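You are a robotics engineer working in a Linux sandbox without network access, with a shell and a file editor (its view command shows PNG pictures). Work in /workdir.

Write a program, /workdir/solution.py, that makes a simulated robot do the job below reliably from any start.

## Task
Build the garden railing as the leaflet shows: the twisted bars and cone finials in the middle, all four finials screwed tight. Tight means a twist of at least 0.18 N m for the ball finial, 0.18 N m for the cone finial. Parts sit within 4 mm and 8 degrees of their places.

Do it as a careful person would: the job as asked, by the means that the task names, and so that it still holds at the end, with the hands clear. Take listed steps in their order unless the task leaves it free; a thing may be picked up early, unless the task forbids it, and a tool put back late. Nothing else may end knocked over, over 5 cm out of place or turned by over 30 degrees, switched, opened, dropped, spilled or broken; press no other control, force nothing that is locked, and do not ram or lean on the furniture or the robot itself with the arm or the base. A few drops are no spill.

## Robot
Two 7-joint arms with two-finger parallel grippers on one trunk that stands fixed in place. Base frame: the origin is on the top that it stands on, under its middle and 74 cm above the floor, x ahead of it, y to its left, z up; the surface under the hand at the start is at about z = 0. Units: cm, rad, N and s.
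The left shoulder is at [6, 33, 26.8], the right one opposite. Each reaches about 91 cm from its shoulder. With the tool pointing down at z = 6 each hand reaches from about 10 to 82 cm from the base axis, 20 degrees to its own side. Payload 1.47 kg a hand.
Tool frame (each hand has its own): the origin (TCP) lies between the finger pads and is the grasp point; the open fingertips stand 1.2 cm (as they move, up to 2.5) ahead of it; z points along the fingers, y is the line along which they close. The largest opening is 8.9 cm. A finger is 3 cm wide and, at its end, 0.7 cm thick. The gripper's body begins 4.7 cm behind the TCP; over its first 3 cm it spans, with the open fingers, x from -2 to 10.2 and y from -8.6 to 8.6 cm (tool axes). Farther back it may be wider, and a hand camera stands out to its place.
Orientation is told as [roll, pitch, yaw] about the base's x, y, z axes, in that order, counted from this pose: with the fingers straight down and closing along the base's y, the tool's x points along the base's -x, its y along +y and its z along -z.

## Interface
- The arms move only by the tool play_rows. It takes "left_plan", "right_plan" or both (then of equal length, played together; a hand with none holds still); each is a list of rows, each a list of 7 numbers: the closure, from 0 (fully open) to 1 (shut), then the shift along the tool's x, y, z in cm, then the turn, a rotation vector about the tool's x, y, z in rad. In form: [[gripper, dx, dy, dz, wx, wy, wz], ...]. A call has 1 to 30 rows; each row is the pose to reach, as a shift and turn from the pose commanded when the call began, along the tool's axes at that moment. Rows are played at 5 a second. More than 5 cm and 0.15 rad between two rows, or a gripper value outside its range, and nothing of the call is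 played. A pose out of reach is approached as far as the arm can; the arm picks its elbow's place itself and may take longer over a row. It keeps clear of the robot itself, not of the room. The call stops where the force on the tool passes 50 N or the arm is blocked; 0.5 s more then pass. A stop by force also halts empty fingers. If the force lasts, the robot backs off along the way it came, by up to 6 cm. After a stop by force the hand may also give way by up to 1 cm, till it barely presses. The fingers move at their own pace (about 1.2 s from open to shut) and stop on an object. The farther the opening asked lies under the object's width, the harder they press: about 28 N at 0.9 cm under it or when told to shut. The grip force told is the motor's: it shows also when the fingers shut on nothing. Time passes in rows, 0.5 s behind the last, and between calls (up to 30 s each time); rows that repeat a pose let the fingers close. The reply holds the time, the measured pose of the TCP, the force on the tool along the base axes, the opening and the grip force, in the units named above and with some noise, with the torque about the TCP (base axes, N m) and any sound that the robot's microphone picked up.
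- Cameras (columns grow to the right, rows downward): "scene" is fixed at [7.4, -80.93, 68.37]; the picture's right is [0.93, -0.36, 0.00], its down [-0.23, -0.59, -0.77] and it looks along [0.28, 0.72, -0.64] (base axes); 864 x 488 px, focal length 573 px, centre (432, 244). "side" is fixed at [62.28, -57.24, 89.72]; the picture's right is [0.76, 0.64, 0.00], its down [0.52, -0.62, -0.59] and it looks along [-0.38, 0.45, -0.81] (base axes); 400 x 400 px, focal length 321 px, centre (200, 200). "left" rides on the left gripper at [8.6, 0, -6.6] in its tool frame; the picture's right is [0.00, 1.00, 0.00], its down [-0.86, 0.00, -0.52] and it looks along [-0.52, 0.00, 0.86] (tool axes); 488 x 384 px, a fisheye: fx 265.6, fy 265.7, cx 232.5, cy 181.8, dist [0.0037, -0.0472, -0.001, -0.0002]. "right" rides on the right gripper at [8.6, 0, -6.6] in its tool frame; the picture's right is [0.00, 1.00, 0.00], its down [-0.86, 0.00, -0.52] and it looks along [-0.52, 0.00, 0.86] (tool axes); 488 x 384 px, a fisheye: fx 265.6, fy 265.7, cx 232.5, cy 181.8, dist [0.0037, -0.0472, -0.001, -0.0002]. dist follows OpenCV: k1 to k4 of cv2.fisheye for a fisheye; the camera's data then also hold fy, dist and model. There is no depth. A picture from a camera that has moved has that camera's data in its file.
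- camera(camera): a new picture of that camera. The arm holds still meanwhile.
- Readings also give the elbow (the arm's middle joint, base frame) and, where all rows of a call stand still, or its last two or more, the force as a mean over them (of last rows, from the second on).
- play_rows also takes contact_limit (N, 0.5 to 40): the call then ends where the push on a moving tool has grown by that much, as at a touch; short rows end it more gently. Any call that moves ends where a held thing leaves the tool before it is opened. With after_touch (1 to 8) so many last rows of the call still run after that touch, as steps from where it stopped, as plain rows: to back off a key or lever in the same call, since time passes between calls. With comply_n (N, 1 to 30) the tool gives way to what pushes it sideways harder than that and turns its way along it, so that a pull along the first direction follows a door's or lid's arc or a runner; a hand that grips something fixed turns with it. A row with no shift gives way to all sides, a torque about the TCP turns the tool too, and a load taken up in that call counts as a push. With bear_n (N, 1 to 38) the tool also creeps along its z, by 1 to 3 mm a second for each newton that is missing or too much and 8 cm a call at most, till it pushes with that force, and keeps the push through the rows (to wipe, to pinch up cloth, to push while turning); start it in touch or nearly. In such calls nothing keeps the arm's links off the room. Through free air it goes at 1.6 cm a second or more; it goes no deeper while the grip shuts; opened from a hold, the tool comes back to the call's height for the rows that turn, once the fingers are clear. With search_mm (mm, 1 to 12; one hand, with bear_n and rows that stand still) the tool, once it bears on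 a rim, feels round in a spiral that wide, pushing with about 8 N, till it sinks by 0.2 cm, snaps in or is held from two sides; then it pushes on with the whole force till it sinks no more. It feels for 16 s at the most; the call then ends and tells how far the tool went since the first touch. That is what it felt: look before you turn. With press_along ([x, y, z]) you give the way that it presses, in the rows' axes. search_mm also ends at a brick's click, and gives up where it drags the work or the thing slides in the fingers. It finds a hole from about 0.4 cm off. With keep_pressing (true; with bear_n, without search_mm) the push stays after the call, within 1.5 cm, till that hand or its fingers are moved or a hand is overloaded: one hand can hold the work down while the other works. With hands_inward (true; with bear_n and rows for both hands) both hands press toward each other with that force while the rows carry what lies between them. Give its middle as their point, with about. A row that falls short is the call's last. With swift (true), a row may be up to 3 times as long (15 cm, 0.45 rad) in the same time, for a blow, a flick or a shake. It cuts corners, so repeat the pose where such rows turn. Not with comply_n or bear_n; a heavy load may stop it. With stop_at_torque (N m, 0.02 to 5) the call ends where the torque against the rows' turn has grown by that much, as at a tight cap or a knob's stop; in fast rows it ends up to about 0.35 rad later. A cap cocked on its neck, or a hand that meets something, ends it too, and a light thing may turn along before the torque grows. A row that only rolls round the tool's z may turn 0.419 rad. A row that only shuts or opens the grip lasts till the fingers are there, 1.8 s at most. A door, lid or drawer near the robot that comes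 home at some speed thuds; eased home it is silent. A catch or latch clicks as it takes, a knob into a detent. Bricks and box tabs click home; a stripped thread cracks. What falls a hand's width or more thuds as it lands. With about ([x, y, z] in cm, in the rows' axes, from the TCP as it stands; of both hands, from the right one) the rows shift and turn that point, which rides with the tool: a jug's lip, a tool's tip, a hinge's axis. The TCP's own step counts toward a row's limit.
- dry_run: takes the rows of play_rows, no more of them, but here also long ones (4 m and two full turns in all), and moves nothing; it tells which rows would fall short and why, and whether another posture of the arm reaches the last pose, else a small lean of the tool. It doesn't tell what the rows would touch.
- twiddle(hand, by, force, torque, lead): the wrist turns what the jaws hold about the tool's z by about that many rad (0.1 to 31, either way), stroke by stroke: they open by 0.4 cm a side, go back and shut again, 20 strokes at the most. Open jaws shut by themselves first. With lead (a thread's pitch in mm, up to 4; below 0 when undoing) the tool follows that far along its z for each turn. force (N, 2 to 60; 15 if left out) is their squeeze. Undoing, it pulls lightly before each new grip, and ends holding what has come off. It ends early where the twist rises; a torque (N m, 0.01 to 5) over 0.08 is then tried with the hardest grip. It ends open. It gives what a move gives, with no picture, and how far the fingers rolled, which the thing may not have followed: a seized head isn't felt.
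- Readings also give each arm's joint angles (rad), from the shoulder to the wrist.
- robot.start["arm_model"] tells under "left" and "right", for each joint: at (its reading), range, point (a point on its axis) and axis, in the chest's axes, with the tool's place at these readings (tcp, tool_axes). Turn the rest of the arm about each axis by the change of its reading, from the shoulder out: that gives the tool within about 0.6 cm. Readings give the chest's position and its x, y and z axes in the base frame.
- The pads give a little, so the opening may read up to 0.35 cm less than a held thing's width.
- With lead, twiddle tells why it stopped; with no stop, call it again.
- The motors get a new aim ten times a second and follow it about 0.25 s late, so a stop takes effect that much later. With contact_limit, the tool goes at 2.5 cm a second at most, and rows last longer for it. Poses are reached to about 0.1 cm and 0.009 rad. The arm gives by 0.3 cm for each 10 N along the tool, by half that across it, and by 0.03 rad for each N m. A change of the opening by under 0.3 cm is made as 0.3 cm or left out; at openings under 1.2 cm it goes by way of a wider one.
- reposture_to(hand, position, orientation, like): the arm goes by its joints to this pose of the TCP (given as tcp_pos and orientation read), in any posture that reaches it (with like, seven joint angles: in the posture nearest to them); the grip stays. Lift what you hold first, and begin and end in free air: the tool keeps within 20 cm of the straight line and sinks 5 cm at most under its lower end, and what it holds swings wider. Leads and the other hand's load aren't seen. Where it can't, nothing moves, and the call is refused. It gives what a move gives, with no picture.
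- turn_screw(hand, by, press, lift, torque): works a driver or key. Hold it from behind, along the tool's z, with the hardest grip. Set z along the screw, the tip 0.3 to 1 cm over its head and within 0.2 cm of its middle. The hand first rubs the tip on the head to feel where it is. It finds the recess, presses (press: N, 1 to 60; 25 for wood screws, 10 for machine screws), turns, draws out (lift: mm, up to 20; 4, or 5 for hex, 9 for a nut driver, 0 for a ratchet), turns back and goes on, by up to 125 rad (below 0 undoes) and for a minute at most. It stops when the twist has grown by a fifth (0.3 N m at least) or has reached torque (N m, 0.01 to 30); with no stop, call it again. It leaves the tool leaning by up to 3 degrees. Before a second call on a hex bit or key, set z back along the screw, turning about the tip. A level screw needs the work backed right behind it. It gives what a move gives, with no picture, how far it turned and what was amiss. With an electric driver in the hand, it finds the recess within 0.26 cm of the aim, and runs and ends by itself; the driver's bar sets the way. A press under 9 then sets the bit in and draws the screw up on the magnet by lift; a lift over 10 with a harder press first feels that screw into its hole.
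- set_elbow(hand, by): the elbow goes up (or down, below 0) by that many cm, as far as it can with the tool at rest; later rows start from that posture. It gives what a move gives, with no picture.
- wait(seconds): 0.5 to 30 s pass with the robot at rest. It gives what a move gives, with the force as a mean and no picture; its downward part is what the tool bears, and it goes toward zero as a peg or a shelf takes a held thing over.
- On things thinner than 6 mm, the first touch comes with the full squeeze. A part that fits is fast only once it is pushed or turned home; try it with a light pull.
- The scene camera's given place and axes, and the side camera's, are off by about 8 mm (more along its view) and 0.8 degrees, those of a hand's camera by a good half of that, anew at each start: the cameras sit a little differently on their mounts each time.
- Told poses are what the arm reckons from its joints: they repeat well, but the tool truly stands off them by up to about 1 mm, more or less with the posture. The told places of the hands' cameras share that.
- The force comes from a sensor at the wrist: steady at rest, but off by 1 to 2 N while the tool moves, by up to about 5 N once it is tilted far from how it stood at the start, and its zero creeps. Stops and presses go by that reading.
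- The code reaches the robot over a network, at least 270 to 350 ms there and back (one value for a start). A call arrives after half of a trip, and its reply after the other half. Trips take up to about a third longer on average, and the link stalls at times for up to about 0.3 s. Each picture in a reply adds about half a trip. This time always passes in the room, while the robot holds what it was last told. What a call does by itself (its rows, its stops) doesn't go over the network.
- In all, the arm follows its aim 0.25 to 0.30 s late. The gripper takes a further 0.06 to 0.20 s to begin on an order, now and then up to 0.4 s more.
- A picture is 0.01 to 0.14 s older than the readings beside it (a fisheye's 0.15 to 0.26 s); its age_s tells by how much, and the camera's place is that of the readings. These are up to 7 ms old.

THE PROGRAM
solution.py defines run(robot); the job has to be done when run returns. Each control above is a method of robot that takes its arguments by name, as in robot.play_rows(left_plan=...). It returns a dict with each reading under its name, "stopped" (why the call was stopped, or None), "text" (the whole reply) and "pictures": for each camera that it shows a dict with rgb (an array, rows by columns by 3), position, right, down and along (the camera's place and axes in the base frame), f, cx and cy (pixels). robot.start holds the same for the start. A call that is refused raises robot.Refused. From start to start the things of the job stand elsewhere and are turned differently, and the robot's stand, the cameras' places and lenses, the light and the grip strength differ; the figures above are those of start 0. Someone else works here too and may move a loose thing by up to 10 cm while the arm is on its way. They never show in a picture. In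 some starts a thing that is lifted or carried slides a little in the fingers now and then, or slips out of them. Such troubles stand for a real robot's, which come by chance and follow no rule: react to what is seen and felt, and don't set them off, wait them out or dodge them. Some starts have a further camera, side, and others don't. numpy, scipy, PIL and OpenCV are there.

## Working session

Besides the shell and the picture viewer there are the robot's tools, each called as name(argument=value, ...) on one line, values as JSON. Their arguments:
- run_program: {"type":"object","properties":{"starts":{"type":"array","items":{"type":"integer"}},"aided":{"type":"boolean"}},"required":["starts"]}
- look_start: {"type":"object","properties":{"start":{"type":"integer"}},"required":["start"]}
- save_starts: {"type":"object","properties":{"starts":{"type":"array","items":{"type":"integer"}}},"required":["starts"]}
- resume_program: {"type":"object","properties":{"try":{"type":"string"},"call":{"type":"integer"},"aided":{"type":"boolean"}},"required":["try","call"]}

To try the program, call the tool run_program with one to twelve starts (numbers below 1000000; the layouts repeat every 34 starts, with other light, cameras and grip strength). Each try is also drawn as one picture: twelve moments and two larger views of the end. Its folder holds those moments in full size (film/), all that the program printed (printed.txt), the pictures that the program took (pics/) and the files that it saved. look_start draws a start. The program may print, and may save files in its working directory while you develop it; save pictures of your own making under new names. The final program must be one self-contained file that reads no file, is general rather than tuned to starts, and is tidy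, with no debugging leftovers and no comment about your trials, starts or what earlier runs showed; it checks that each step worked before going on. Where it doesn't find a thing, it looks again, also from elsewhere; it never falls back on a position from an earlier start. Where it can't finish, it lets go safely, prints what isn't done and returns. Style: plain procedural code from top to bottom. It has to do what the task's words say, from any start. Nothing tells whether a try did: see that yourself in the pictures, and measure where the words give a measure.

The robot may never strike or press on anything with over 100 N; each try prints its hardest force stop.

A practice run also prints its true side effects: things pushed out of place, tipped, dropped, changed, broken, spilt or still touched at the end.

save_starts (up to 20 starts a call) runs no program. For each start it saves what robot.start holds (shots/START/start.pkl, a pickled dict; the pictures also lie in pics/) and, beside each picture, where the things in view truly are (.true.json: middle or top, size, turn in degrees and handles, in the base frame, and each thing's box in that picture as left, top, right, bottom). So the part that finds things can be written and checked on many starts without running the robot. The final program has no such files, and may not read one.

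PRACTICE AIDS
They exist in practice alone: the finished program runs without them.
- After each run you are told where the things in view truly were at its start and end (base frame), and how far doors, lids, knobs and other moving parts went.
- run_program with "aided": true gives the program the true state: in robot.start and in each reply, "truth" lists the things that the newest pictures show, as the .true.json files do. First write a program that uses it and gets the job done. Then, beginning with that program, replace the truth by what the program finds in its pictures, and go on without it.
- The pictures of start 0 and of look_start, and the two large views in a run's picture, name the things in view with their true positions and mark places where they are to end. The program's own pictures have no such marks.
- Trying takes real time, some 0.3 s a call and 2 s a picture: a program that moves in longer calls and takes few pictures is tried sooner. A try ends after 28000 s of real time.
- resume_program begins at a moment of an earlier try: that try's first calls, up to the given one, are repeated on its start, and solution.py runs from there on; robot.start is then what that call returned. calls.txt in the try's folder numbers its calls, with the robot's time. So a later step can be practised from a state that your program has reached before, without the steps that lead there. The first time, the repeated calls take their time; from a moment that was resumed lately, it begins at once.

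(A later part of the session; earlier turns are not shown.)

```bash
        for hand in HANDS if paths else ():
            takes = roomy(choose(hand, grips, hold["open"], skip=[thing], alone=True))
            gives = takes and roomy(choose(hand, paths, hold["width"] + 1, skip=[thing], alone=True))
            if gives:
                sure = all(best["room"] > 0.55 and not failures(hand, best) for best in (takes[0], gives[0]))
                plans.append(dict(hold, hand=hand, takes=takes, sure=sure,
                                  score=takes[0]["score"] + gives[0]["score"] - hold["cost"] - 0.5 * (hand != S["busy"])))
    return sorted(plans, key=lambda plan: -plan["score"])


def roomy(ranked):
    return [option for option in ranked if option["room"] > 0]


def free_places(thing, rest):
    """Places on free parts of the table, with their costs, for the thing resting in this pose."""
    far, right, left = S["edges"]
    spots = np.array([(a, b, 1.5) for a in np.arange(14, min(far, 80) - 8, 4) for b in np.arange(right + 10, left - 9, 4)])
    room = box_distance(fixtures([thing]) + column("left") + column("right"), spots)
    reach = np.min([abs(np.linalg.norm((spots - shoulder(hand))[:, :2], axis=1) - 40) for hand in HANDS], 0)
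    cost = np.linalg.norm(spots - thing["pose"][:3, 3], axis=1) / 25 - np.minimum(room, 12) / 3 + reach / 20
    cost += 100 * ((room < 4.5) | (reach > 19))
    body, places = load_spheres(thing["kind"], rest), []
    while len(places) < 80 and cost.min() < 50:
        k = cost.argmin()
        frames = [flat_pose(*spots[k, :2], 0, spin) for spin in spins(12)]
        places += [(frame @ rest, cost[k]) for frame in frames
                   if (box_distance(fixtures([thing]), apply(frame, body[:, :3])) - body[:, 3]).min() > 2.5]
        cost[np.linalg.norm(spots - spots[k], axis=1) < 9] = 100
    return [(frame, price - places[0][1]) for frame, price in places]


def good_places(thing, rest, deliveries):
    """The free places from which the thing, resting in this pose, could be taken on."""
    places = free_places(thing, rest)
    symmetric = thing["kind"] in PROFILES and not lying(rest)
    plans = plan_carry(thing, places[::12] if symmetric else places, deliveries) if places else []
    good = [take["frame"] for plan in plans for take in plan["takes"] if take["room"] > 0.6]
    return [(frame, cost) for frame, cost in places
            if any(apart(frame, each)[0] < 0.1 and (symmetric or apart(frame, each)[1] < 0.1) for each in good)]


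def plan_step(kind, x):
    """Chooses a part and how to carry it: to its seat or else, to be taken better next, to a place on the table."""
    def to_seat(held):
        return seatings(kind, held, x)

    things = sorted(loose(kind), key=lambda thing: norm(thing["pose"][:3, 3] - apply(foot(), (x, 0, 0))))
    direct = [(thing, plan) for thing in things for plan in plan_carry(thing, [(thing["pose"], 0)], to_seat)[:1]]
    if direct:
        return max(direct, key=lambda pair: pair[1]["score"])
    for thing in things if kind not in BARS else ():
        here, middle = [(thing["pose"], 0)], middle_of(kind, thing["pose"])
        as_it_is = shifted(thing["pose"], (-middle[0], -middle[1], -apply(thing["pose"], SHAPES[kind]["points"])[:, 2].min()))
        places = upright = good_places(thing, np.eye(4), to_seat)
        if kind in RAILS:
            places = [(frame @ flat_pose(0, 0, 0, -heading(as_it_is[:3, 0])) @ as_it_is, cost) for frame, cost in upright]
        plans = plan_carry(thing, here, lambda held: settings(held, places))
        if not plans and kind in PROFILES and lying(as_it_is):
            places = good_places(thing, as_it_is, lambda held: settings(held, upright))
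            plans = plan_carry(thing, here, lambda held: settings(held, places) if abs(held[2, 2]) < 0.3 else [])
        if plans:
            return thing, dict(plans[0], places=places)
    raise Stuck(f"neither hand can bring a {NAMES[kind]} to its place")


# ---------------------------------------------------------------- taking a part and setting it down

def recognise(thing, view):
    """Fits the thing in a close picture. Returns whether it is there as thought, and rests as thought."""
    kind, before = thing["kind"], thing["pose"]
    views = [without(view, drawn(besides(thing)))]
    frame, quality = refit(kind, before, views, (10, 6, 4, 3, 2, 2))
    share = overlap(views, kind, frame) if kind in PROFILES else 1
    debug("refit", kind, frame[:3, 3] - before[:3, 3], round(lean(frame), 2), round(quality, 2), round(share, 2))
    if quality > 0.4 and share > 0.65:
        thing["pose"] = frame
        return True
    if kind in PROFILES:
        spots = [spot for spot in peaks(charter([unblocked(views[0])])(TINT_OF[kind], 1.3), outside([]), 4, 0.3)
                 if norm(spot - middle_of(kind, before)) < 6]
        for score, _, frame in [identify([kind], spot, views) for spot in spots[:1]]:
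            if score > 0.7:
                thing["pose"] = frame
                return False
    raise Astray(f"the {NAMES[kind]} is not where it was")


def withdraw(hand, by):
    slide(hand, S["aim"][hand] @ pose((0, 0, -3)), step=1.0)
    slide(hand, raised(S["aim"][hand], by))


def take(thing, plan):
    """Grips the thing and lifts it. Returns the hold, or None if it has to be planned anew."""
    hand, kind = plan["hand"], thing["kind"]
    employ(hand)
    set_gap(hand, plan["open"])
    option = go(plan["takes"])
    if option is None:
        return None
    label("take " + kind)
    own = inverse(thing["pose"]) @ option["path"][-1]
    for k in range(2):
        if slide(hand, approach(thing["pose"] @ own)[k], contact_limit=8) or not recognise(thing, look(hand)):
            return None
    tr(kind, thing["pose"][:3, 3])
    grip = thing["pose"] @ own
    grip = raised(grip, max(0.13 - apply(grip, level(rectangle(1.5, plan["width"] / 2 + 0.7), tip_ahead(plan["width"])))[:, 2].min(), 0))
    blocked = slide(hand, raised(grip, 0.8), step=0.5, contact_limit=5) or slide(hand, grip, step=0.2, contact_limit=4)
    if blocked and apart(tool_now(hand), grip)[0] > 0.45 or abs(set_gap(hand, 0) - plan["width"]) > 0.45:
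        say("bad grip", hand)
        blame(option)
        set_gap(hand, plan["open"])
        withdraw(hand, 3)
        return None
    say("grip", hand)
    deeper = (tool_now(hand)[2, 3] - (thing["pose"] @ own)[2, 3]) * UP
    S["hold"] = dict(plan, thing=thing, source=tool_now(hand), held=shifted(option["held"], -grip[:3, :3].T @ deeper))
    way = thing["pose"][:3, 2] if kind in BARS and not lying(thing["pose"]) else UP
    thing["pose"] = None
    slide(hand, shifted(grip, way * (5 + SLIP * (kind in BARS))), step=1.0)
    check_hold()
    return S["hold"]


def check_hold():
    if gap_now(S["hold"]["hand"]) < 0.4:
        raise Astray(f"the {NAMES[S['hold']['kind']]} has left the fingers")


def carry(hold, options):
    """Takes the held part to the first pose of the best option, and returns that."""
    load = load_spheres(hold["kind"], hold["held"])
    option = go(choose(hold["hand"], options, hold["width"] + 1), load)
    if option is None:
        raise Astray(f"there is no way for the {NAMES[hold['kind']]}")
    return option


def release(hold, by=2.6):
    set_gap(hold["hand"], hold["width"] + by)
    S["hold"] = None


def land(hold, tool):
    """Lowers the held part onto the table or block, where it rests with the tool at this pose, and lets go."""
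    hand = hold["hand"]
    if not slide(hand, raised(tool, 0.9), step=0.3, contact_limit=4):
        slide(hand, raised(tool, -0.4), step=0.08, contact_limit=2.5)
    say(f"landed {tool_now(hand)[2, 3] - tool[2, 3]:.2f}", hand)
    check_hold()
    release(hold)
    withdraw(hand, 4)


def set_down(hold):
    label("set " + hold["kind"])
    option = carry(hold, settings(hold["held"], hold["places"]))
    land(hold, option["path"][-1])
    frame = option["frame"]
    hold["thing"]["pose"] = flat_pose(*frame[:2, 3], 0, heading(frame[:3, 0])) if hold["kind"] in RAILS else frame


def give_back():
    """Puts what is still in the fingers back where it was taken."""
    hold = S["hold"]
    if hold:
        try:
            check_hold()
            carry(hold, [{"path": [raised(hold["source"], 5 + SLIP), hold["source"]], "cost": 0}])
            land(hold, hold["source"])
        except Astray:
            slide(hold["hand"], raised(S["aim"][hold["hand"]], -held_height(hold) * (gap_now(hold["hand"]) > 0.4)), step=0.3, contact_limit=4)
            release(hold)
            withdraw(hold["hand"], 4)


# ---------------------------------------------------------------- putting a part in its place

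def held_pose(hold):
    return tool_now(hold["hand"]) @ hold["held"]


def held_height(hold):
    return held_pose(hold)[2, 3]


def lower(hold, height, step=0.08, limit=2.5):
    """Lowers the held part till its foot is at this height. Returns whether it touched something before."""
    hand = hold["hand"]
    touched = slide(hand, raised(S["aim"][hand], height - held_height(hold)), step=step, contact_limit=limit)
    check_hold()
    return bool(touched)


def lift(hold, height):
    slide(hold["hand"], raised(S["aim"][hold["hand"]], height - held_height(hold)), step=1.0)
    check_hold()


def measure_held(hold, views):
    """Fits the part's pose in the fingers anew, leaving its height as it is."""
    kind, tool = hold["kind"], views[0]["tool"]
    views = [without(view, drawn(S["things"])) for view in views]
    about, back = hold["held"] @ pose((0, 0, hold["height"])), pose((0, 0, -hold["height"]))

    def attempt(depth, pitch):
        x, quality = fit(lambda x: [(view, view["tool"] @ nudged(about, x) @ back) for view in views], SHAPES[kind],
                         (0.3, 0.3, depth, 0.01, pitch, 0.01 if kind in RAILS else 1e-4))
        debug("held", kind, x, round(quality, 2))
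        return x, quality

    x, quality = attempt(0.3 if kind in PROFILES or kind in RAILS else 1e-4, 0.05)
    if abs(x[2]) < 0.4 or hold.get("gauged"):
        x, quality = attempt(1e-4, 0.05 if kind not in PROFILES or abs(x[4]) > 0.07 else 0.003)
    if quality > 0.25:
        hold["held"] = nudged(about, x) @ back


def measure_seat(hold, views, x):
    """Fits the railing anew, and returns the frame of the foot as it is best taken for this seat."""
    kind = hold["kind"]
    views = [without(view, [(SHAPES[kind], view["tool"] @ hold["held"])]) for view in views]
    if not find_railing(views):
        raise Astray("the railing is not where it was")
    if kind in BARS:
        return fit_pose([without(view, drawn(besides(S["foot"]))) for view in views], SHAPES["foot"], foot(),
                        (0.2, 0.2, 0, 0, 0, 0.02), (3, 2, 2))[0]
    shifts = []
    for place in (-4, 4) if kind in RAILS else (x,):
        pin = foot() @ pose((place, 0, SOCKET_FLOOR))
        found, quality = fit_pose(views, SHAPES["pin"], pin, (0.15, 0.15, 0, 0, 0, 0), (4, 3, 2, 2))
        debug("pin", (inverse(pin) @ found)[:2, 3], round(quality, 2))
        shifts += [found[:3, 3] - pin[:3, 3]] * (quality > 0.4)
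    return shifted(foot(), np.mean(shifts, 0)) if shifts else foot()


def sight(hold, x, spin):
    """Looks at the held part and its seat from two sides. Returns the seat."""
    hand, kind, views = hold["hand"], hold["kind"], []
    for spot in sightings(foot() @ flat_pose(x, 0, hover_z(kind), spin) @ inverse(hold["held"])):
        slide(hand, spot)
        pause()
        views.append(look(hand))
    check_hold()
    measure_held(hold, views)
    return measure_seat(hold, views, x) @ flat_pose(x, 0, SEAT_Z[kind], spin)


def come_over(hold, seat):
    """Brings the held part's foot down to just over the rim of a seat. Returns whether it touched something before."""
    hand, entry = hold["hand"], entry_z(hold["kind"])
    slide(hand, raised(seat, hover_z(hold["kind"]) - seat[2, 3]) @ inverse(hold["held"]))
    for height, step in ((entry + 0.9, 0.2), (entry + 0.3, 0.1)):
        miss = np.r_[seat[:2, 3], height] - held_pose(hold)[:3, 3]
        if slide(hand, shifted(S["aim"][hand], miss), step=step, contact_limit=3):
            check_hold()
            return True
    debug("over", (inverse(seat) @ held_pose(hold))[:2, 3])
    return False


def gauge(hold, seat):
    """Touches the rim of the seat with the part, a little off its middle, to learn how low the part is in the fingers."""
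    hand, entry = hold["hand"], entry_z(hold["kind"])
    aside = S["aim"][hand][:3, 1] * (0.9 if hold["kind"] in BARS else 0.6)
    if come_over(hold, shifted(seat, aside)):
        lift(hold, held_height(hold) + 0.5)
    if lower(hold, min(held_height(hold) - 1.0, entry - 0.6), 0.06, 2):
        slid = held_height(hold) - entry
        debug("gauge", round(slid, 2), reading(hand, "contact_force"))
        hold.update(held=shifted(hold["held"], -slid * tool_now(hand)[2, :3]), gauged=True)
    lift(hold, hover_z(hold["kind"]))


def press(hold, rolls=(0, 0, 0), **how):
    """Bears down on the held part while it is turned about its axis by these angles."""
    hand, part = hold["hand"], S["aim"][hold["hand"]] @ hold["held"]
    play(hand, [part @ flat_pose(0, 0, 0, roll) @ inverse(hold["held"]) for roll in rolls],
         bear_n=5, press_along=[float(v) for v in -S["aim"][hand][2, :3]], **how)
    say(f"press {held_height(hold):.2f}", hand)
    check_hold()


def enter(hold, seat):
    """Lowers the held part over the rim of its seat, feeling for the way in if need be. Returns whether it went in."""
    kind, entry = hold["kind"], entry_z(hold["kind"])
    inside = entry - (0.11 if kind in FINIALS else 0.45)
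    early = come_over(hold, seat)
    tr(kind, seat[:3, 3])
    if not early:
        lower(hold, entry - 0.8, 0.06 if kind in FINIALS else 0.08)
    say(f"in {held_height(hold) - entry:.2f}", hold["hand"])
    if early or held_height(hold) > entry + 0.3:
        hold["gauged"] = False
        return False
    if held_height(hold) > inside:
        press(hold, search_mm=3)
    return held_height(hold) < inside


def push_home(hold):
    """Lowers a part that has entered its seat as far as it goes. Returns whether that is all the way."""
    kind = hold["kind"]
    wiggle = np.array([1, 0, -1, 0, 1, 0, -1, 0]) * (0.01 if kind in RAILS else 0.1)
    for help_it in ({"search_mm": 2}, {"rolls": wiggle}, None):
        lower(hold, SEAT_Z[kind] - 0.4, 0.2, 5)
        say(f"down {held_height(hold) - SEAT_Z[kind]:.2f}", hold["hand"])
        if held_height(hold) < SEAT_Z[kind] + 0.35:
            return True
        if help_it:
            press(hold, **help_it)
    return False


def screw(hold):
    """Turns a finial that sits on its pin until it is tight. Returns whether it got tight."""
    hand, kind = hold["hand"], hold["kind"]
    axis, yaw = held_pose(hold)[:2, 3], heading(-tool_now(hand)[:2, 0])
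    height = THREAD_START + GRIPS[kind][0] - GRIPS[kind][2] + tip_ahead(hold["width"])
    label("screw")
    for _ in range(7):
        reply = keep(S["robot"].twiddle(hand=hand, by=12.5, force=15, torque=TWIST, lead=0.1))
        S["aim"][hand], S["closure"][hand], S["hold"] = tool_now(hand), 1 - gap_now(hand) / OPEN, None
        say("twiddle", hand)
        look(hand)
        tr(kind, np.r_[axis, 21])
        if reply["stopped"]:
            return "torque asked" in reply["stopped"]
        slide(hand, tool_pose((*axis, height), yaw), step=0.2, contact_limit=6)
    return False


def inspect(kind, x):
    """Looks at a seat from the side. Returns the pose of the part that is there, or None."""
    seat, best = foot() @ pose((x, 0, SEAT_Z[kind])), (None, 0.45)
    model = SHAPES[kind]
    if kind in BARS:
        model = dict(model, points=np.maximum(model["points"], (-1, -1, 9)))
    label("check " + kind)
    across = heading(foot()[:3, 1])
    yaws = sorted(across + np.array([0, 0.5, -0.5, np.pi, np.pi + 0.5, np.pi - 0.5]),
                  key=lambda yaw: abs(wrap(yaw - heading(-S["aim"][S["busy"]][:2, 0]))))
    for first in (0, 3):
        views = view_of(np.r_[seat[:2, 3], 18], (22, 27, 33), np.roll(yaws, first), (-0.3, 0))
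        if views and fit_railing([without(views[0], [(SHAPES[kind], seat)])], foot()):
            seat = foot() @ pose((x, 0, SEAT_Z[kind]))
        views = [without(view, drawn(besides(S["foot"], *built()))) for view in views]
        for rise in (0, 0.7, 1.4, 2.1, 2.8, 3.5) if views else ():
            frame, quality = fit_pose(views, model, raised(seat, rise), (0.05, 0.05, 0.3, 0, 0.02 * (kind in RAILS), 0), (4, 3, 2, 2))
            debug("check", kind, (inverse(seat) @ frame)[:3, 3], round(quality, 2))
            if quality > best[1] + 0.1 * (rise > 0):
                best = (frame, quality)
        tr(kind, seat[:3, 3])
        if best[0] is not None:
            break
    return best[0]


def put(hold, x):
    """Carries the held part to its seat, fixes it there and checks it. Returns whether it is in place."""
    hand, kind, thing = hold["hand"], hold["kind"], hold["thing"]
    label("put " + kind)
    option = carry(hold, seatings(kind, hold["held"], x))
    for attempt in range(5):
        seat = sight(hold, x, option["spin"])
        if not hold.get("gauged") and (attempt or kind in BARS + FINIALS):
            gauge(hold, shifted(seat, 0 * UP))
            seat = sight(hold, x, option["spin"])
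        if enter(hold, seat):
            break
        lift(hold, hover_z(kind))
    else:
        blame(option)
        raise Astray(f"the {NAMES[kind]} does not go in")
    fixed = screw(hold) if kind in FINIALS else push_home(hold)
    release(hold, 1.6)
    thing["pose"] = seat
    slide(hand, raised(S["aim"][hand], PIN_TOP + 9.5 - S["aim"][hand][2, 3]))
    found = inspect(kind, x)
    if found is None:
        raise Astray(f"the {NAMES[kind]} is not in its seat")
    thing["pose"] = found
    if abs(found[2, 3] - SEAT_Z[kind]) < (0.6 if fixed else 0.3) and (fixed or kind not in FINIALS):
        thing["seat"] = flat_pose(x, 0, SEAT_Z[kind], 0)
        move_foot(foot())
    return "seat" in thing


# ---------------------------------------------------------------- the job

def build_in(kind, x):
    """Does one step of the leaflet, looking the table over again whenever something has gone astray."""
    stale = False
    for _ in range(12):
        try:
            if stale or not loose(kind):
                survey(kind)
                stale = False
            if not loose(kind):
                raise Stuck(f"no loose {NAMES[kind]} is found")
            thing, plan = plan_step(kind, x)
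            debug("PLAN", kind, x, plan["hand"], round(plan["score"], 1), plan["cost"], "places" in plan, thing["pose"][:3, 3])
            hold = take(thing, plan)
            if hold and "places" in hold:
                set_down(hold)
            elif hold and put(hold, x):
                return
        except Astray as trouble:
            print(f"{trouble}; looking again")
            debug("ASTRAY", trouble)
            give_back()
            stale = True
    raise Stuck(f"the {NAMES[kind]} cannot be fitted")


def get_bearings():
    for _ in range(3):
        try:
            return first_survey()
        except Astray as trouble:
            print(f"{trouble}; looking again")
    raise Stuck("the foot rail is not found")


def run(robot):
    robot = Spy(robot)
    S.clear()
    S.update(robot=robot, reply=robot.start, arm={}, things=[], room=[], failed=[], hold=None, busy="left",
             mount={hand: np.zeros(6) for hand in HANDS}, parked=dict.fromkeys(HANDS, False), closure=dict.fromkeys(HANDS, 0.0))
    S["aim"] = {hand: tool_now(hand) for hand in HANDS}
    load_arms(robot.start)
    todo = list(STEPS)
    try:
        get_bearings()
        while todo:
            build_in(*todo[0])
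            del todo[0]
        print("The railing is built and all four finials are tight.")
    except Stuck as trouble:
        give_back()
        print(f"Stopped: {trouble}. Not done: {', '.join(NAMES[kind] for kind, _ in todo)}.")
    finally:
        dev_save()
    for hand in (S["busy"], other(S["busy"])):
        park(hand)
E
cat > dev/build.sh <<'E'
#!/bin/bash
cd /workdir/dev; cat p1_shapes.py p2_motion.py p3_vision.py hooks.py p4_find.py p5_steps.py "$@" > ../solution.py
E
echo "p1_shapes.py p2_motion.py p3_vision.py hooks.py p4_find.py p5_steps.py" > dev/parts.txt
cat >> tmp/env.py <<'E'
KIND={'foot rail':'foot','plain bar':'plain','twisted bar':'twisted','copper knuckle':'knuckle','straight rail':'straight','scrolled rail':'scrolled','ball finial':'ball','cone finial':'cone','bar block':'block','rail rest':'rest','railing leaflet':'leaflet'}
HALF={'foot':2.3,'plain':9.5,'twisted':9.5,'knuckle':1.5,'straight':.4,'scrolled':1.6,'ball':1.95,'cone':2.75,'block':2,'rest':.6,'leaflet':13.3}
LOG=[]
def debug(*a): LOG.append(a)
def offline_survey(run):
    d=load(run); S.update(things=[],edges=(100,-90,75),failed=[],busy='left',parked=dict.fromkeys(HANDS,True),mount={h:np.zeros(6) for h in HANDS})
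    views=[view_of(p) for p in d['pics'][:8] if p['label']=='over']
    frame, score = match(charter([unblocked(view) for view in views]), TEMPLATES["leaflet"], outside([]), 2 * np.pi, 120)
    S["things"].append({"kind": "leaflet", "pose": frame}); chart = charter([unblocked(view) for view in views]); S["edges"] = table_edges(chart)
    S["foot"] = {"kind": "foot", "pose": match(chart, TEMPLATES["foot"], outside([]))[0]}; S["things"].append(S["foot"])
    calibrate(views); take_stock(views); S["room"] = fence(*S["edges"]); return d,views
E
cat > tmp/plan_test.py <<'E'
exec(open('/workdir/tmp/env.py').read())
import os
for run in sys.argv[1:]:
    f=f'/workdir/data/S_{run}.pkl'
    if os.path.exists(f): S.clear(); S.update(pickle.load(open(f,'rb')))
    else: offline_survey(run); pickle.dump(dict(S),open(f,'wb'))
    out=[]; t0=time.time()
    for kind,x in STEPS:
        o=kind[:2]+':'
        try:
            for _ in range(4):
                thing,plan=plan_step(kind,x); o+=f"{plan['hand'][0]}{plan['takes'][0]['room']:.1f}{'t'*int(plan['cost'])}"
                if 'places' not in plan: break
                opt=roomy(choose(plan['hand'],settings(plan['takes'][0]['held'],plan['places']),plan['width']+1,skip=[thing],alone=True))[0]
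                fr=opt['frame']; thing['pose']=flat_pose(*fr[:2, 3], 0, heading(fr[:3, 0])) if kind in RAILS else fr; o+='>' if lean(fr)>.2 else '^'
        except Stuck as e: o+='NONE'; thing=loose(kind)[0]
        out.append(o); thing['seat']=flat_pose(x,0,SEAT_Z[kind],0); move_foot(foot())
    print(run[-3:],' '.join(out),round(time.time()-t0),flush=True)
E
dev/build.sh; python3 -c "import solution"; (python3 tmp/plan_test.py 012_start{136,137,138,139,140,141} > tmp/o1.txt 2>&1 & python3 tmp/plan_test.py 012_start{142,144,145,153,157,158} > tmp/o2.txt 2>&1; wait); cat tmp/o1.txt tmp/o2.txt
```

```text
136 tw:l3.4 tw:l3.0 pl:l3.3 pl:l10.5 st:l2.3 kn:l2.1 kn:l1.9 kn:l1.3 kn:r2.0t sc:r1.8 co:l1.6^r2.7 co:l0.9^l2.7 ba:l1.3^l3.6 ba:NONE 16
137 tw:l3.0 tw:l3.0 pl:l6.2 pl:l10.5 st:r2.2 kn:l2.1 kn:r2.1 kn:l1.3t kn:l1.8t sc:r1.9 co:r0.1^l2.7 co:NONE ba:r1.2 ba:l0.0^r3.5 14
138 tw:l3.0 tw:l3.0 pl:l6.2 pl:l10.5 st:r2.2 kn:l2.1 kn:r2.1 kn:r1.5 kn:r2.1 sc:r1.9 co:l0.2>l1.8^r2.7 co:l1.8tt^l2.7 ba:l2.5tt^r2.6 ba:NONE 29
139 tw:l3.3 tw:l3.0 pl:r6.3 pl:l10.5 st:r0.8 kn:r2.1 kn:l2.1 kn:l1.0t kn:r1.4tt sc:r2.1 co:l1.8 co:l1.8^l2.7 ba:l1.8^r2.9 ba:l1.9^l2.8 15
140 tw:l3.3 tw:l3.0 pl:l6.3 pl:l10.5 st:r1.7 kn:l2.1 kn:r2.1 kn:r2.0 kn:l0.9t sc:r2.1 co:l1.9>l1.8^l2.7 co:NONE ba:r2.9 ba:l1.9^r3.0 18
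141 tw:l3.3 tw:l3.0 pl:l3.4 pl:l10.5 st:l2.2 kn:l2.1 kn:l2.1 kn:r2.0t kn:r1.1tt sc:NONE co:l0.5^l2.7 co:l0.8>l1.8^l2.7 ba:r1.0t^l2.2 ba:NONE 30
142 tw:l3.3 tw:l3.0 pl:l6.3 pl:l10.5 st:r2.0 kn:l2.1 kn:r2.0 kn:r1.4 kn:r1.4tt sc:r1.7>r1.9 co:l1.0^r1.5 co:l1.8^r2.7 ba:l3.5 ba:l1.9^r3.6 13
144 tw:l3.0 tw:l3.0 pl:r3.4 pl:l10.5 st:r0.9 kn:l1.7 kn:r2.1 kn:l2.0t kn:r0.6t sc:l1.9 co:r1.9>l1.0^l2.7 co:l2.4tt^l2.7 ba:r0.5 ba:l2.0tt^r1.6 18
145 tw:l3.0 tw:l3.4 pl:l3.3 pl:l6.0 st:r1.2 kn:l2.1 kn:l2.0 kn:r2.1 kn:r1.5t sc:l2.1 co:r0.7>r1.8^l2.7 co:l2.1tt^l2.7 ba:r2.0>l1.0^r1.6 ba:l1.7>l1.9^l3.6 31
153 tw:r2.9 tw:r2.6t pl:r3.4 pl:r8.3t st:l2.0 kn:l2.1 kn:r2.1 kn:l1.6t kn:l1.2t sc:NONE co:l1.0 co:l1.9>l1.8^l2.7 ba:l2.0^l3.6 ba:r3.3t^l3.6 21
157 tw:l3.0 tw:l3.0 pl:l3.4 pl:l10.5 st:r1.6 kn:l1.4 kn:l1.1t kn:r2.0t kn:r1.1tt sc:r2.1 co:l1.9>l1.3^l2.7 co:l1.8tt^l2.7 ba:r1.5 ba:l1.8^l3.2 17
158 tw:l3.0 tw:l3.0 pl:r3.4 pl:l9.0 st:r2.1 kn:r2.1 kn:r2.1 kn:r1.5t kn:r1.0tt sc:r1.8 co:l1.3^l2.7 co:NONE ba:r1.1 ba:l1.3^r3.2 13
```

```bash
cd /workdir; ls; ls dev tmp runs | head -100; wc -l dev/*.py solution.py; cat dev/build.sh
```

```text
data
dev
pics
runs
shots
solution.py
start0
tmp
dev:
base0.py
base1.py
build.sh
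e1.py
e2.py
e3.py
e4.py
e5.py
e6.py
exp_common.py
hooks.py
p1_shapes.py
p2_motion.py
p3_vision.py
p4_find.py
p5_steps.py
parts.txt
vis0.py

runs:
003_start0
004_start0
004_start17
004_start2
004_start6
005_start0
006_start0
007_start0
008_start0
009_start0
010_start0
010_start31
010_start32
011_start102
011_start119
011_start123
012_start136
012_start137
012_start138
012_start139
012_start140
012_start141
012_start142
012_start144
012_start145
012_start153
012_start157
012_start158

tmp:
a.png
b.png
c1.py
crop.py
env.py
f1.py
f2.py
ikemu.py
kin.py
log.sh
m_foot.py
m_parts.py
mont.py
o1.txt
o2.txt
pics.py
plan_test.py
show.py
t1.py
t2.py
    26 dev/base0.py
    45 dev/base1.py
    43 dev/e1.py
    49 dev/e2.py
    41 dev/e3.py
    19 dev/e4.py
    49 dev/e5.py
    40 dev/e6.py
    36 dev/exp_common.py
    37 dev/hooks.py
   223 dev/p1_shapes.py
   382 dev/p2_motion.py
   207 dev/p3_vision.py
   455 dev/p4_find.py
   564 dev/p5_steps.py
   106 dev/vis0.py
  1868 solution.py
  4190 total
#!/bin/bash
cd /workdir/dev; cat p1_shapes.py p2_motion.py p3_vision.py hooks.py p4_find.py p5_steps.py "$@" > ../solution.py
```

```bash
cd /workdir; cat dev/p1_shapes.py
```

```text
"""Builds the garden railing of the leaflet with two arms and their hand cameras.

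Order of work: twisted bars, plain bars, straight rail, knuckles, scrolled rail, cone finials, ball finials.
Every part is located by fitting its outline to pictures, measured again in the fingers, and checked in its place.
Lengths are in cm, angles in rad. A pose is a 4 x 4 matrix in the base frame.
"""
import cv2
import numpy as np
from scipy.spatial.transform import Rotation

HANDS = ("left", "right")
S = {}  # what the program knows: robot, readings, commanded poses, camera mounts and the things on the table


class Stuck(Exception):
    """A step cannot be done."""


class Astray(Exception):
    """A thing is not where it was thought to be, or a move did not go as planned."""


# ---------------------------------------------------------------- poses

UP = np.array([0.0, 0.0, 1.0])
DOWNWARD = np.diag([-1.0, 1.0, -1.0])


def turn(vector):
    return cv2.Rodrigues(np.asarray(vector, float))[0]


def turn_vector(matrix):
    return Rotation.from_matrix(matrix).as_rotvec()


def pose(place=(0, 0, 0), axes=None):
    result = np.eye(4)
    result[:3, 3] = place
    if axes is not None:
        result[:3, :3] = axes
    return result


def flat_pose(x, y, z, yaw):
    return pose((x, y, z), turn((0, 0, yaw)))


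def tool_pose(place, yaw, pitch=0.0, roll=0.0):
    return pose(place, turn((0, 0, yaw)) @ turn((0, pitch, 0)) @ turn((roll, 0, 0)) @ DOWNWARD)


def inverse(frame):
    return pose(-frame[:3, :3].T @ frame[:3, 3], frame[:3, :3].T)


def apply(frame, points):
    return np.asarray(points, float) @ frame[:3, :3].T + frame[:3, 3]


def shifted(frame, by):
    return pose(frame[:3, 3] + by, frame[:3, :3])


def raised(frame, by):
    return shifted(frame, UP * by)


def nudged(frame, six):
    """The frame, shifted along and turned about its own axes."""
    return frame @ pose(six[:3], turn(six[3:6]))


def between(first, second, share):
    step = turn_vector(first[:3, :3].T @ second[:3, :3])
    return pose(first[:3, 3] * (1 - share) + second[:3, 3] * share, first[:3, :3] @ turn(step * share))


def apart(first, second):
    """Distance and angle between two poses."""
    return norm(first[:3, 3] - second[:3, 3]), norm(turn_vector(first[:3, :3].T @ second[:3, :3]))


def norm(vector):
    return float(np.linalg.norm(vector))


def wrap(angle, period=2 * np.pi):
    return (angle + period / 2) % period - period / 2


def heading(vector):
    return float(np.arctan2(vector[1], vector[0]))


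def lean(frame):
    return float(np.arccos(np.clip(frame[2, 2], -1, 1)))


def aligning(axis, wanted):
    """The smallest turn that takes one direction to another."""
    cross = np.cross(axis, wanted)
    return turn(cross / max(norm(cross), 1e-9) * np.arctan2(norm(cross), axis @ wanted))


# ---------------------------------------------------------------- shapes of the parts

SOCKET_X = (-12.0, -4.0, 4.0, 12.0)
SOCKET_TOP, SOCKET_FLOOR = 4.6, 1.2
BAR_BODY, BAR_LENGTH, PIN_RADIUS = 13.5, 19.0, 0.4
RAIL_THICK, KNUCKLE_HIGH = 0.8, 3.0
BLOCK_X, BLOCK_TOP, BLOCK_FLOOR = (-7.5, -2.5, 2.5, 7.5), 4.0, 0.8
LEAFLET_SIDE = [(-9.5, 0.1), (9.1, 26.5), (9.3, 26.3)]
SCROLL = [(13.9, 0), (14.7, 0.2), (15.3, 0.75), (15.6, 1.6), (15.45, 2.4), (14.95, 2.95), (14.3, 3.17), (13.7, 2.95),
          (13.3, 2.45), (13.2, 2)]
# Edge colours weigh the rise of R, G and B from a part to the wood round it; the fourth number weighs any change.
IRON, COPPER, BRASS = (1, 0.3, -0.3, 0), (-0.7, 1.2, 0.8, 0), (0, -0.25, 1.6, 0)
STEEL, MIRROR, HOLE = (0, 0, 0, 1), (0, 0, 0, 0), (0.6, 0.7, 0.7, 0)
BARS, RAILS, FINIALS = ("twisted", "plain"), ("straight", "scrolled"), ("cone", "ball")
PROFILES = {  # (radius, height) from the foot up
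    "knuckle": [(0.91, 0), (1.12, 0.5), (1.28, 1), (1.35, 1.5), (1.28, 2), (1.12, 2.5), (0.91, 3)],
    "ball": [(1.15, 0), (1.15, 0.3), (0.72, 0.92), (0.7, 1.2), (0.88, 1.5), (1.13, 1.8), (1.31, 2.2), (1.35, 2.55),
             (1.28, 3), (1.11, 3.3), (0.86, 3.6), (0.52, 3.8), (0.1, 3.9)],
    "cone": [(1.15, 0), (1.15, 0.3), (0.72, 0.9), (0.71, 1.2), (0.92, 1.5), (1.18, 1.8), (1.29, 2.1), (1.27, 2.4),
             (1.08, 3), (0.9, 3.5), (0.13, 5.5)],
}


def rectangle(half_x, half_y, x=0.0, y=0.0):
    return [(x - half_x, y - half_y), (x + half_x, y - half_y), (x + half_x, y + half_y), (x - half_x, y + half_y)]


def circle(radius, count=24, x=0.0, y=0.0):
    return [(x + radius * np.cos(a), y + radius * np.sin(a)) for a in np.arange(count) * 2 * np.pi / count]


def level(polygon, z):
    return np.array([[x, y, z] for x, y in polygon], float)


def prism(polygon, low, high):
    return np.vstack([level(polygon, low), level(polygon, high)])


def lathed(profile):
    return [np.vstack([level(circle(a[0]), a[1]), level(circle(b[0]), b[1])]) for a, b in zip(profile, profile[1:])]


def shape(solids, holes=(), colours=None, rim_colour=HOLE):
    """Convex solids with their edge colours, and holes as (rim, lower rim or None)."""
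    pieces = [*solids, *[rim for hole in holes for rim in hole if rim is not None]]
    ends = np.cumsum([0] + [len(piece) for piece in pieces])
    index = iter(np.arange(a, b) for a, b in zip(ends, ends[1:]))
    colours = list(colours or [IRON] * len(solids)) + [rim_colour] * (len(pieces) - len(solids))
    return {"points": np.vstack(pieces), "solids": [next(index) for _ in solids],
            "holes": [[None if rim is None else next(index) for rim in hole] for hole in holes],
            "colours": np.repeat(np.float32(colours), np.diff(ends), axis=0)}


def joined(parts):
    """One shape from (shape, pose) pairs, without their holes."""
    return shape([apply(frame, model["points"][index]) for model, frame in parts for index in model["solids"]], (),
                 [model["colours"][index[0]] for model, _ in parts for index in model["solids"]])


def make_shapes():
    feet = [prism([(x - 1.48, -5), (x, -6.77), (x + 1.48, -5), (x + 1.48, 5), (x, 6.77), (x - 1.48, 5)], 0, 0.9)
            for x in (-14.04, 14.04)]
    sockets = [prism(rectangle(1.3, 1.3, x), 2.6, SOCKET_TOP) for x in SOCKET_X]
    rail_holes = [(level(circle(0.48, 16, x), RAIL_THICK), level(circle(0.48, 16, x), 0)) for x in SOCKET_X]
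    scrolls = [prism(SCROLL, -1.2, 1.2)[:, [0, 2, 1]] * (side, 1, 1) for side in (1, -1)]
    square = rectangle(0.6, 0.6)
    rings = [level(rectangle(0.53, 0.53), 4.2 + k / 2) @ turn((0, 0, k * np.pi / 8)).T for k in range(17)]
    twist = [prism(square, 0, 4.2), prism(square, 12.2, BAR_BODY), *[np.vstack(pair) for pair in zip(rings, rings[1:])]]
    pin = [prism(circle(PIN_RADIUS, 16), BAR_BODY, BAR_LENGTH - 1), prism(circle(PIN_RADIUS, 20), BAR_LENGTH - 1, BAR_LENGTH)]
    shapes = {
        "foot": shape([prism(rectangle(16, 1.6), 0.9, 2.6), *feet, *sockets],
                      [(level(rectangle(0.68, 0.68, x), SOCKET_TOP), None) for x in SOCKET_X]),
        "plain": shape([prism(square, 0, BAR_BODY), *pin], (), [IRON, MIRROR, STEEL]),
        "twisted": shape([*twist, *pin], (), [IRON] * len(twist) + [MIRROR, STEEL]),
        "straight": shape([prism(rectangle(13.8, 1.2), 0, RAIL_THICK)], rail_holes),
        "scrolled": shape([prism(rectangle(13.9, 1.2), 0, RAIL_THICK), *scrolls], rail_holes),
        "pin": shape(pin, [(level(circle(PIN_RADIUS, 20), BAR_LENGTH), None)], [MIRROR, STEEL], STEEL),
        "block": shape([prism(rectangle(10.5, 3.75), 0, BLOCK_TOP)], (), [STEEL]),
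        "leaflet": shape([np.array([(x, y, z) for x in (-21, 21) for y, z in LEAFLET_SIDE])], (), [STEEL]),
    }
    for kind, profile in PROFILES.items():
        holes = [(level(circle(0.46), KNUCKLE_HIGH), None)] if kind == "knuckle" else []
        shapes[kind] = shape(lathed(profile), holes, [COPPER if kind == "knuckle" else BRASS] * (len(profile) - 1))
    return shapes


SHAPES = make_shapes()
COUNTS = {"twisted": 2, "plain": 2, "straight": 1, "scrolled": 1, "knuckle": 4, "cone": 2, "ball": 2}
MIDDLES = {"foot": 0, "block": 0, "leaflet": 0, "twisted": 8, "plain": 8, "straight": 0.4, "scrolled": 0.4, "knuckle": 1.5, "ball": 2, "cone": 2.1}
BOXES = {  # what the hands keep clear of: (middle, half sizes, rounding, and any roll) in the thing's own frame
    "foot": [((0, 0, 2.3), (16, 1.6, 2.3), 0), ((-14, 0, 0.5), (1.5, 6.8, 0.5), 0), ((14, 0, 0.5), (1.5, 6.8, 0.5), 0)],
    **{kind: [((0, 0, 6.7), (0.1, 0.1, 6.1), 0.65), ((0, 0, 16), (0, 0, 2.65), 0.45)] for kind in BARS},
    "straight": [((0, 0, 0.4), (13.8, 1.2, 0.4), 0)],
    "scrolled": [((0, 0, 0.4), (14, 1.2, 0.4), 0), *[((x, 0, 1.6), (1.2, 1.2, 1.6), 0) for x in (-14.4, 14.4)]],
    "knuckle": [((0, 0, 1.5), (0, 0, 0.4), 1.35)],
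    "ball": [((0, 0, 1.7), (0, 0, 0.9), 1.35)],
    "cone": [((0, 0, 1.6), (0, 0, 0.8), 1.3), ((0, 0, 4), (0, 0, 0.9), 0.7)],
    "block": [((0, 0, 2), (10.5, 3.75, 2), 0)],
    "leaflet": [((0, 1.4, 12.2), (21, 16.2, 2), 0.7, 0.958), ((0, 5, 8), (21, 4.5, 8), 0.7)],
}


def tip_ahead(gap):
    """How far the fingertips stand ahead of the TCP at this opening."""
    return 5.5 * np.sqrt(1 - (gap / 11 - 0.16) ** 2) - 3.0


def finger_solids(gap):
    tip, inner = tip_ahead(gap), gap / 2
    finger = [prism(rectangle(1.5, 0.35, 0, inner + 0.35), tip - 1.6, tip),
              prism(rectangle(1.5, 0.7, 0, inner + 0.7), tip - 4.5, tip - 1.6),
              np.vstack([level(rectangle(1.5, 1.0, 0, inner + 1.3), tip - 4.3),
                         level(rectangle(1.5, 2.0, 0, inner + 2.2), tip - 7.3)])]
    return [piece * (1, side, 1) for piece in finger for side in (1, -1)]


PALM = np.vstack([level(rectangle(2, 4.2), -4.7), level(rectangle(2.3, 5.2), -8), level(rectangle(3.7, 4.5), -13)])
```

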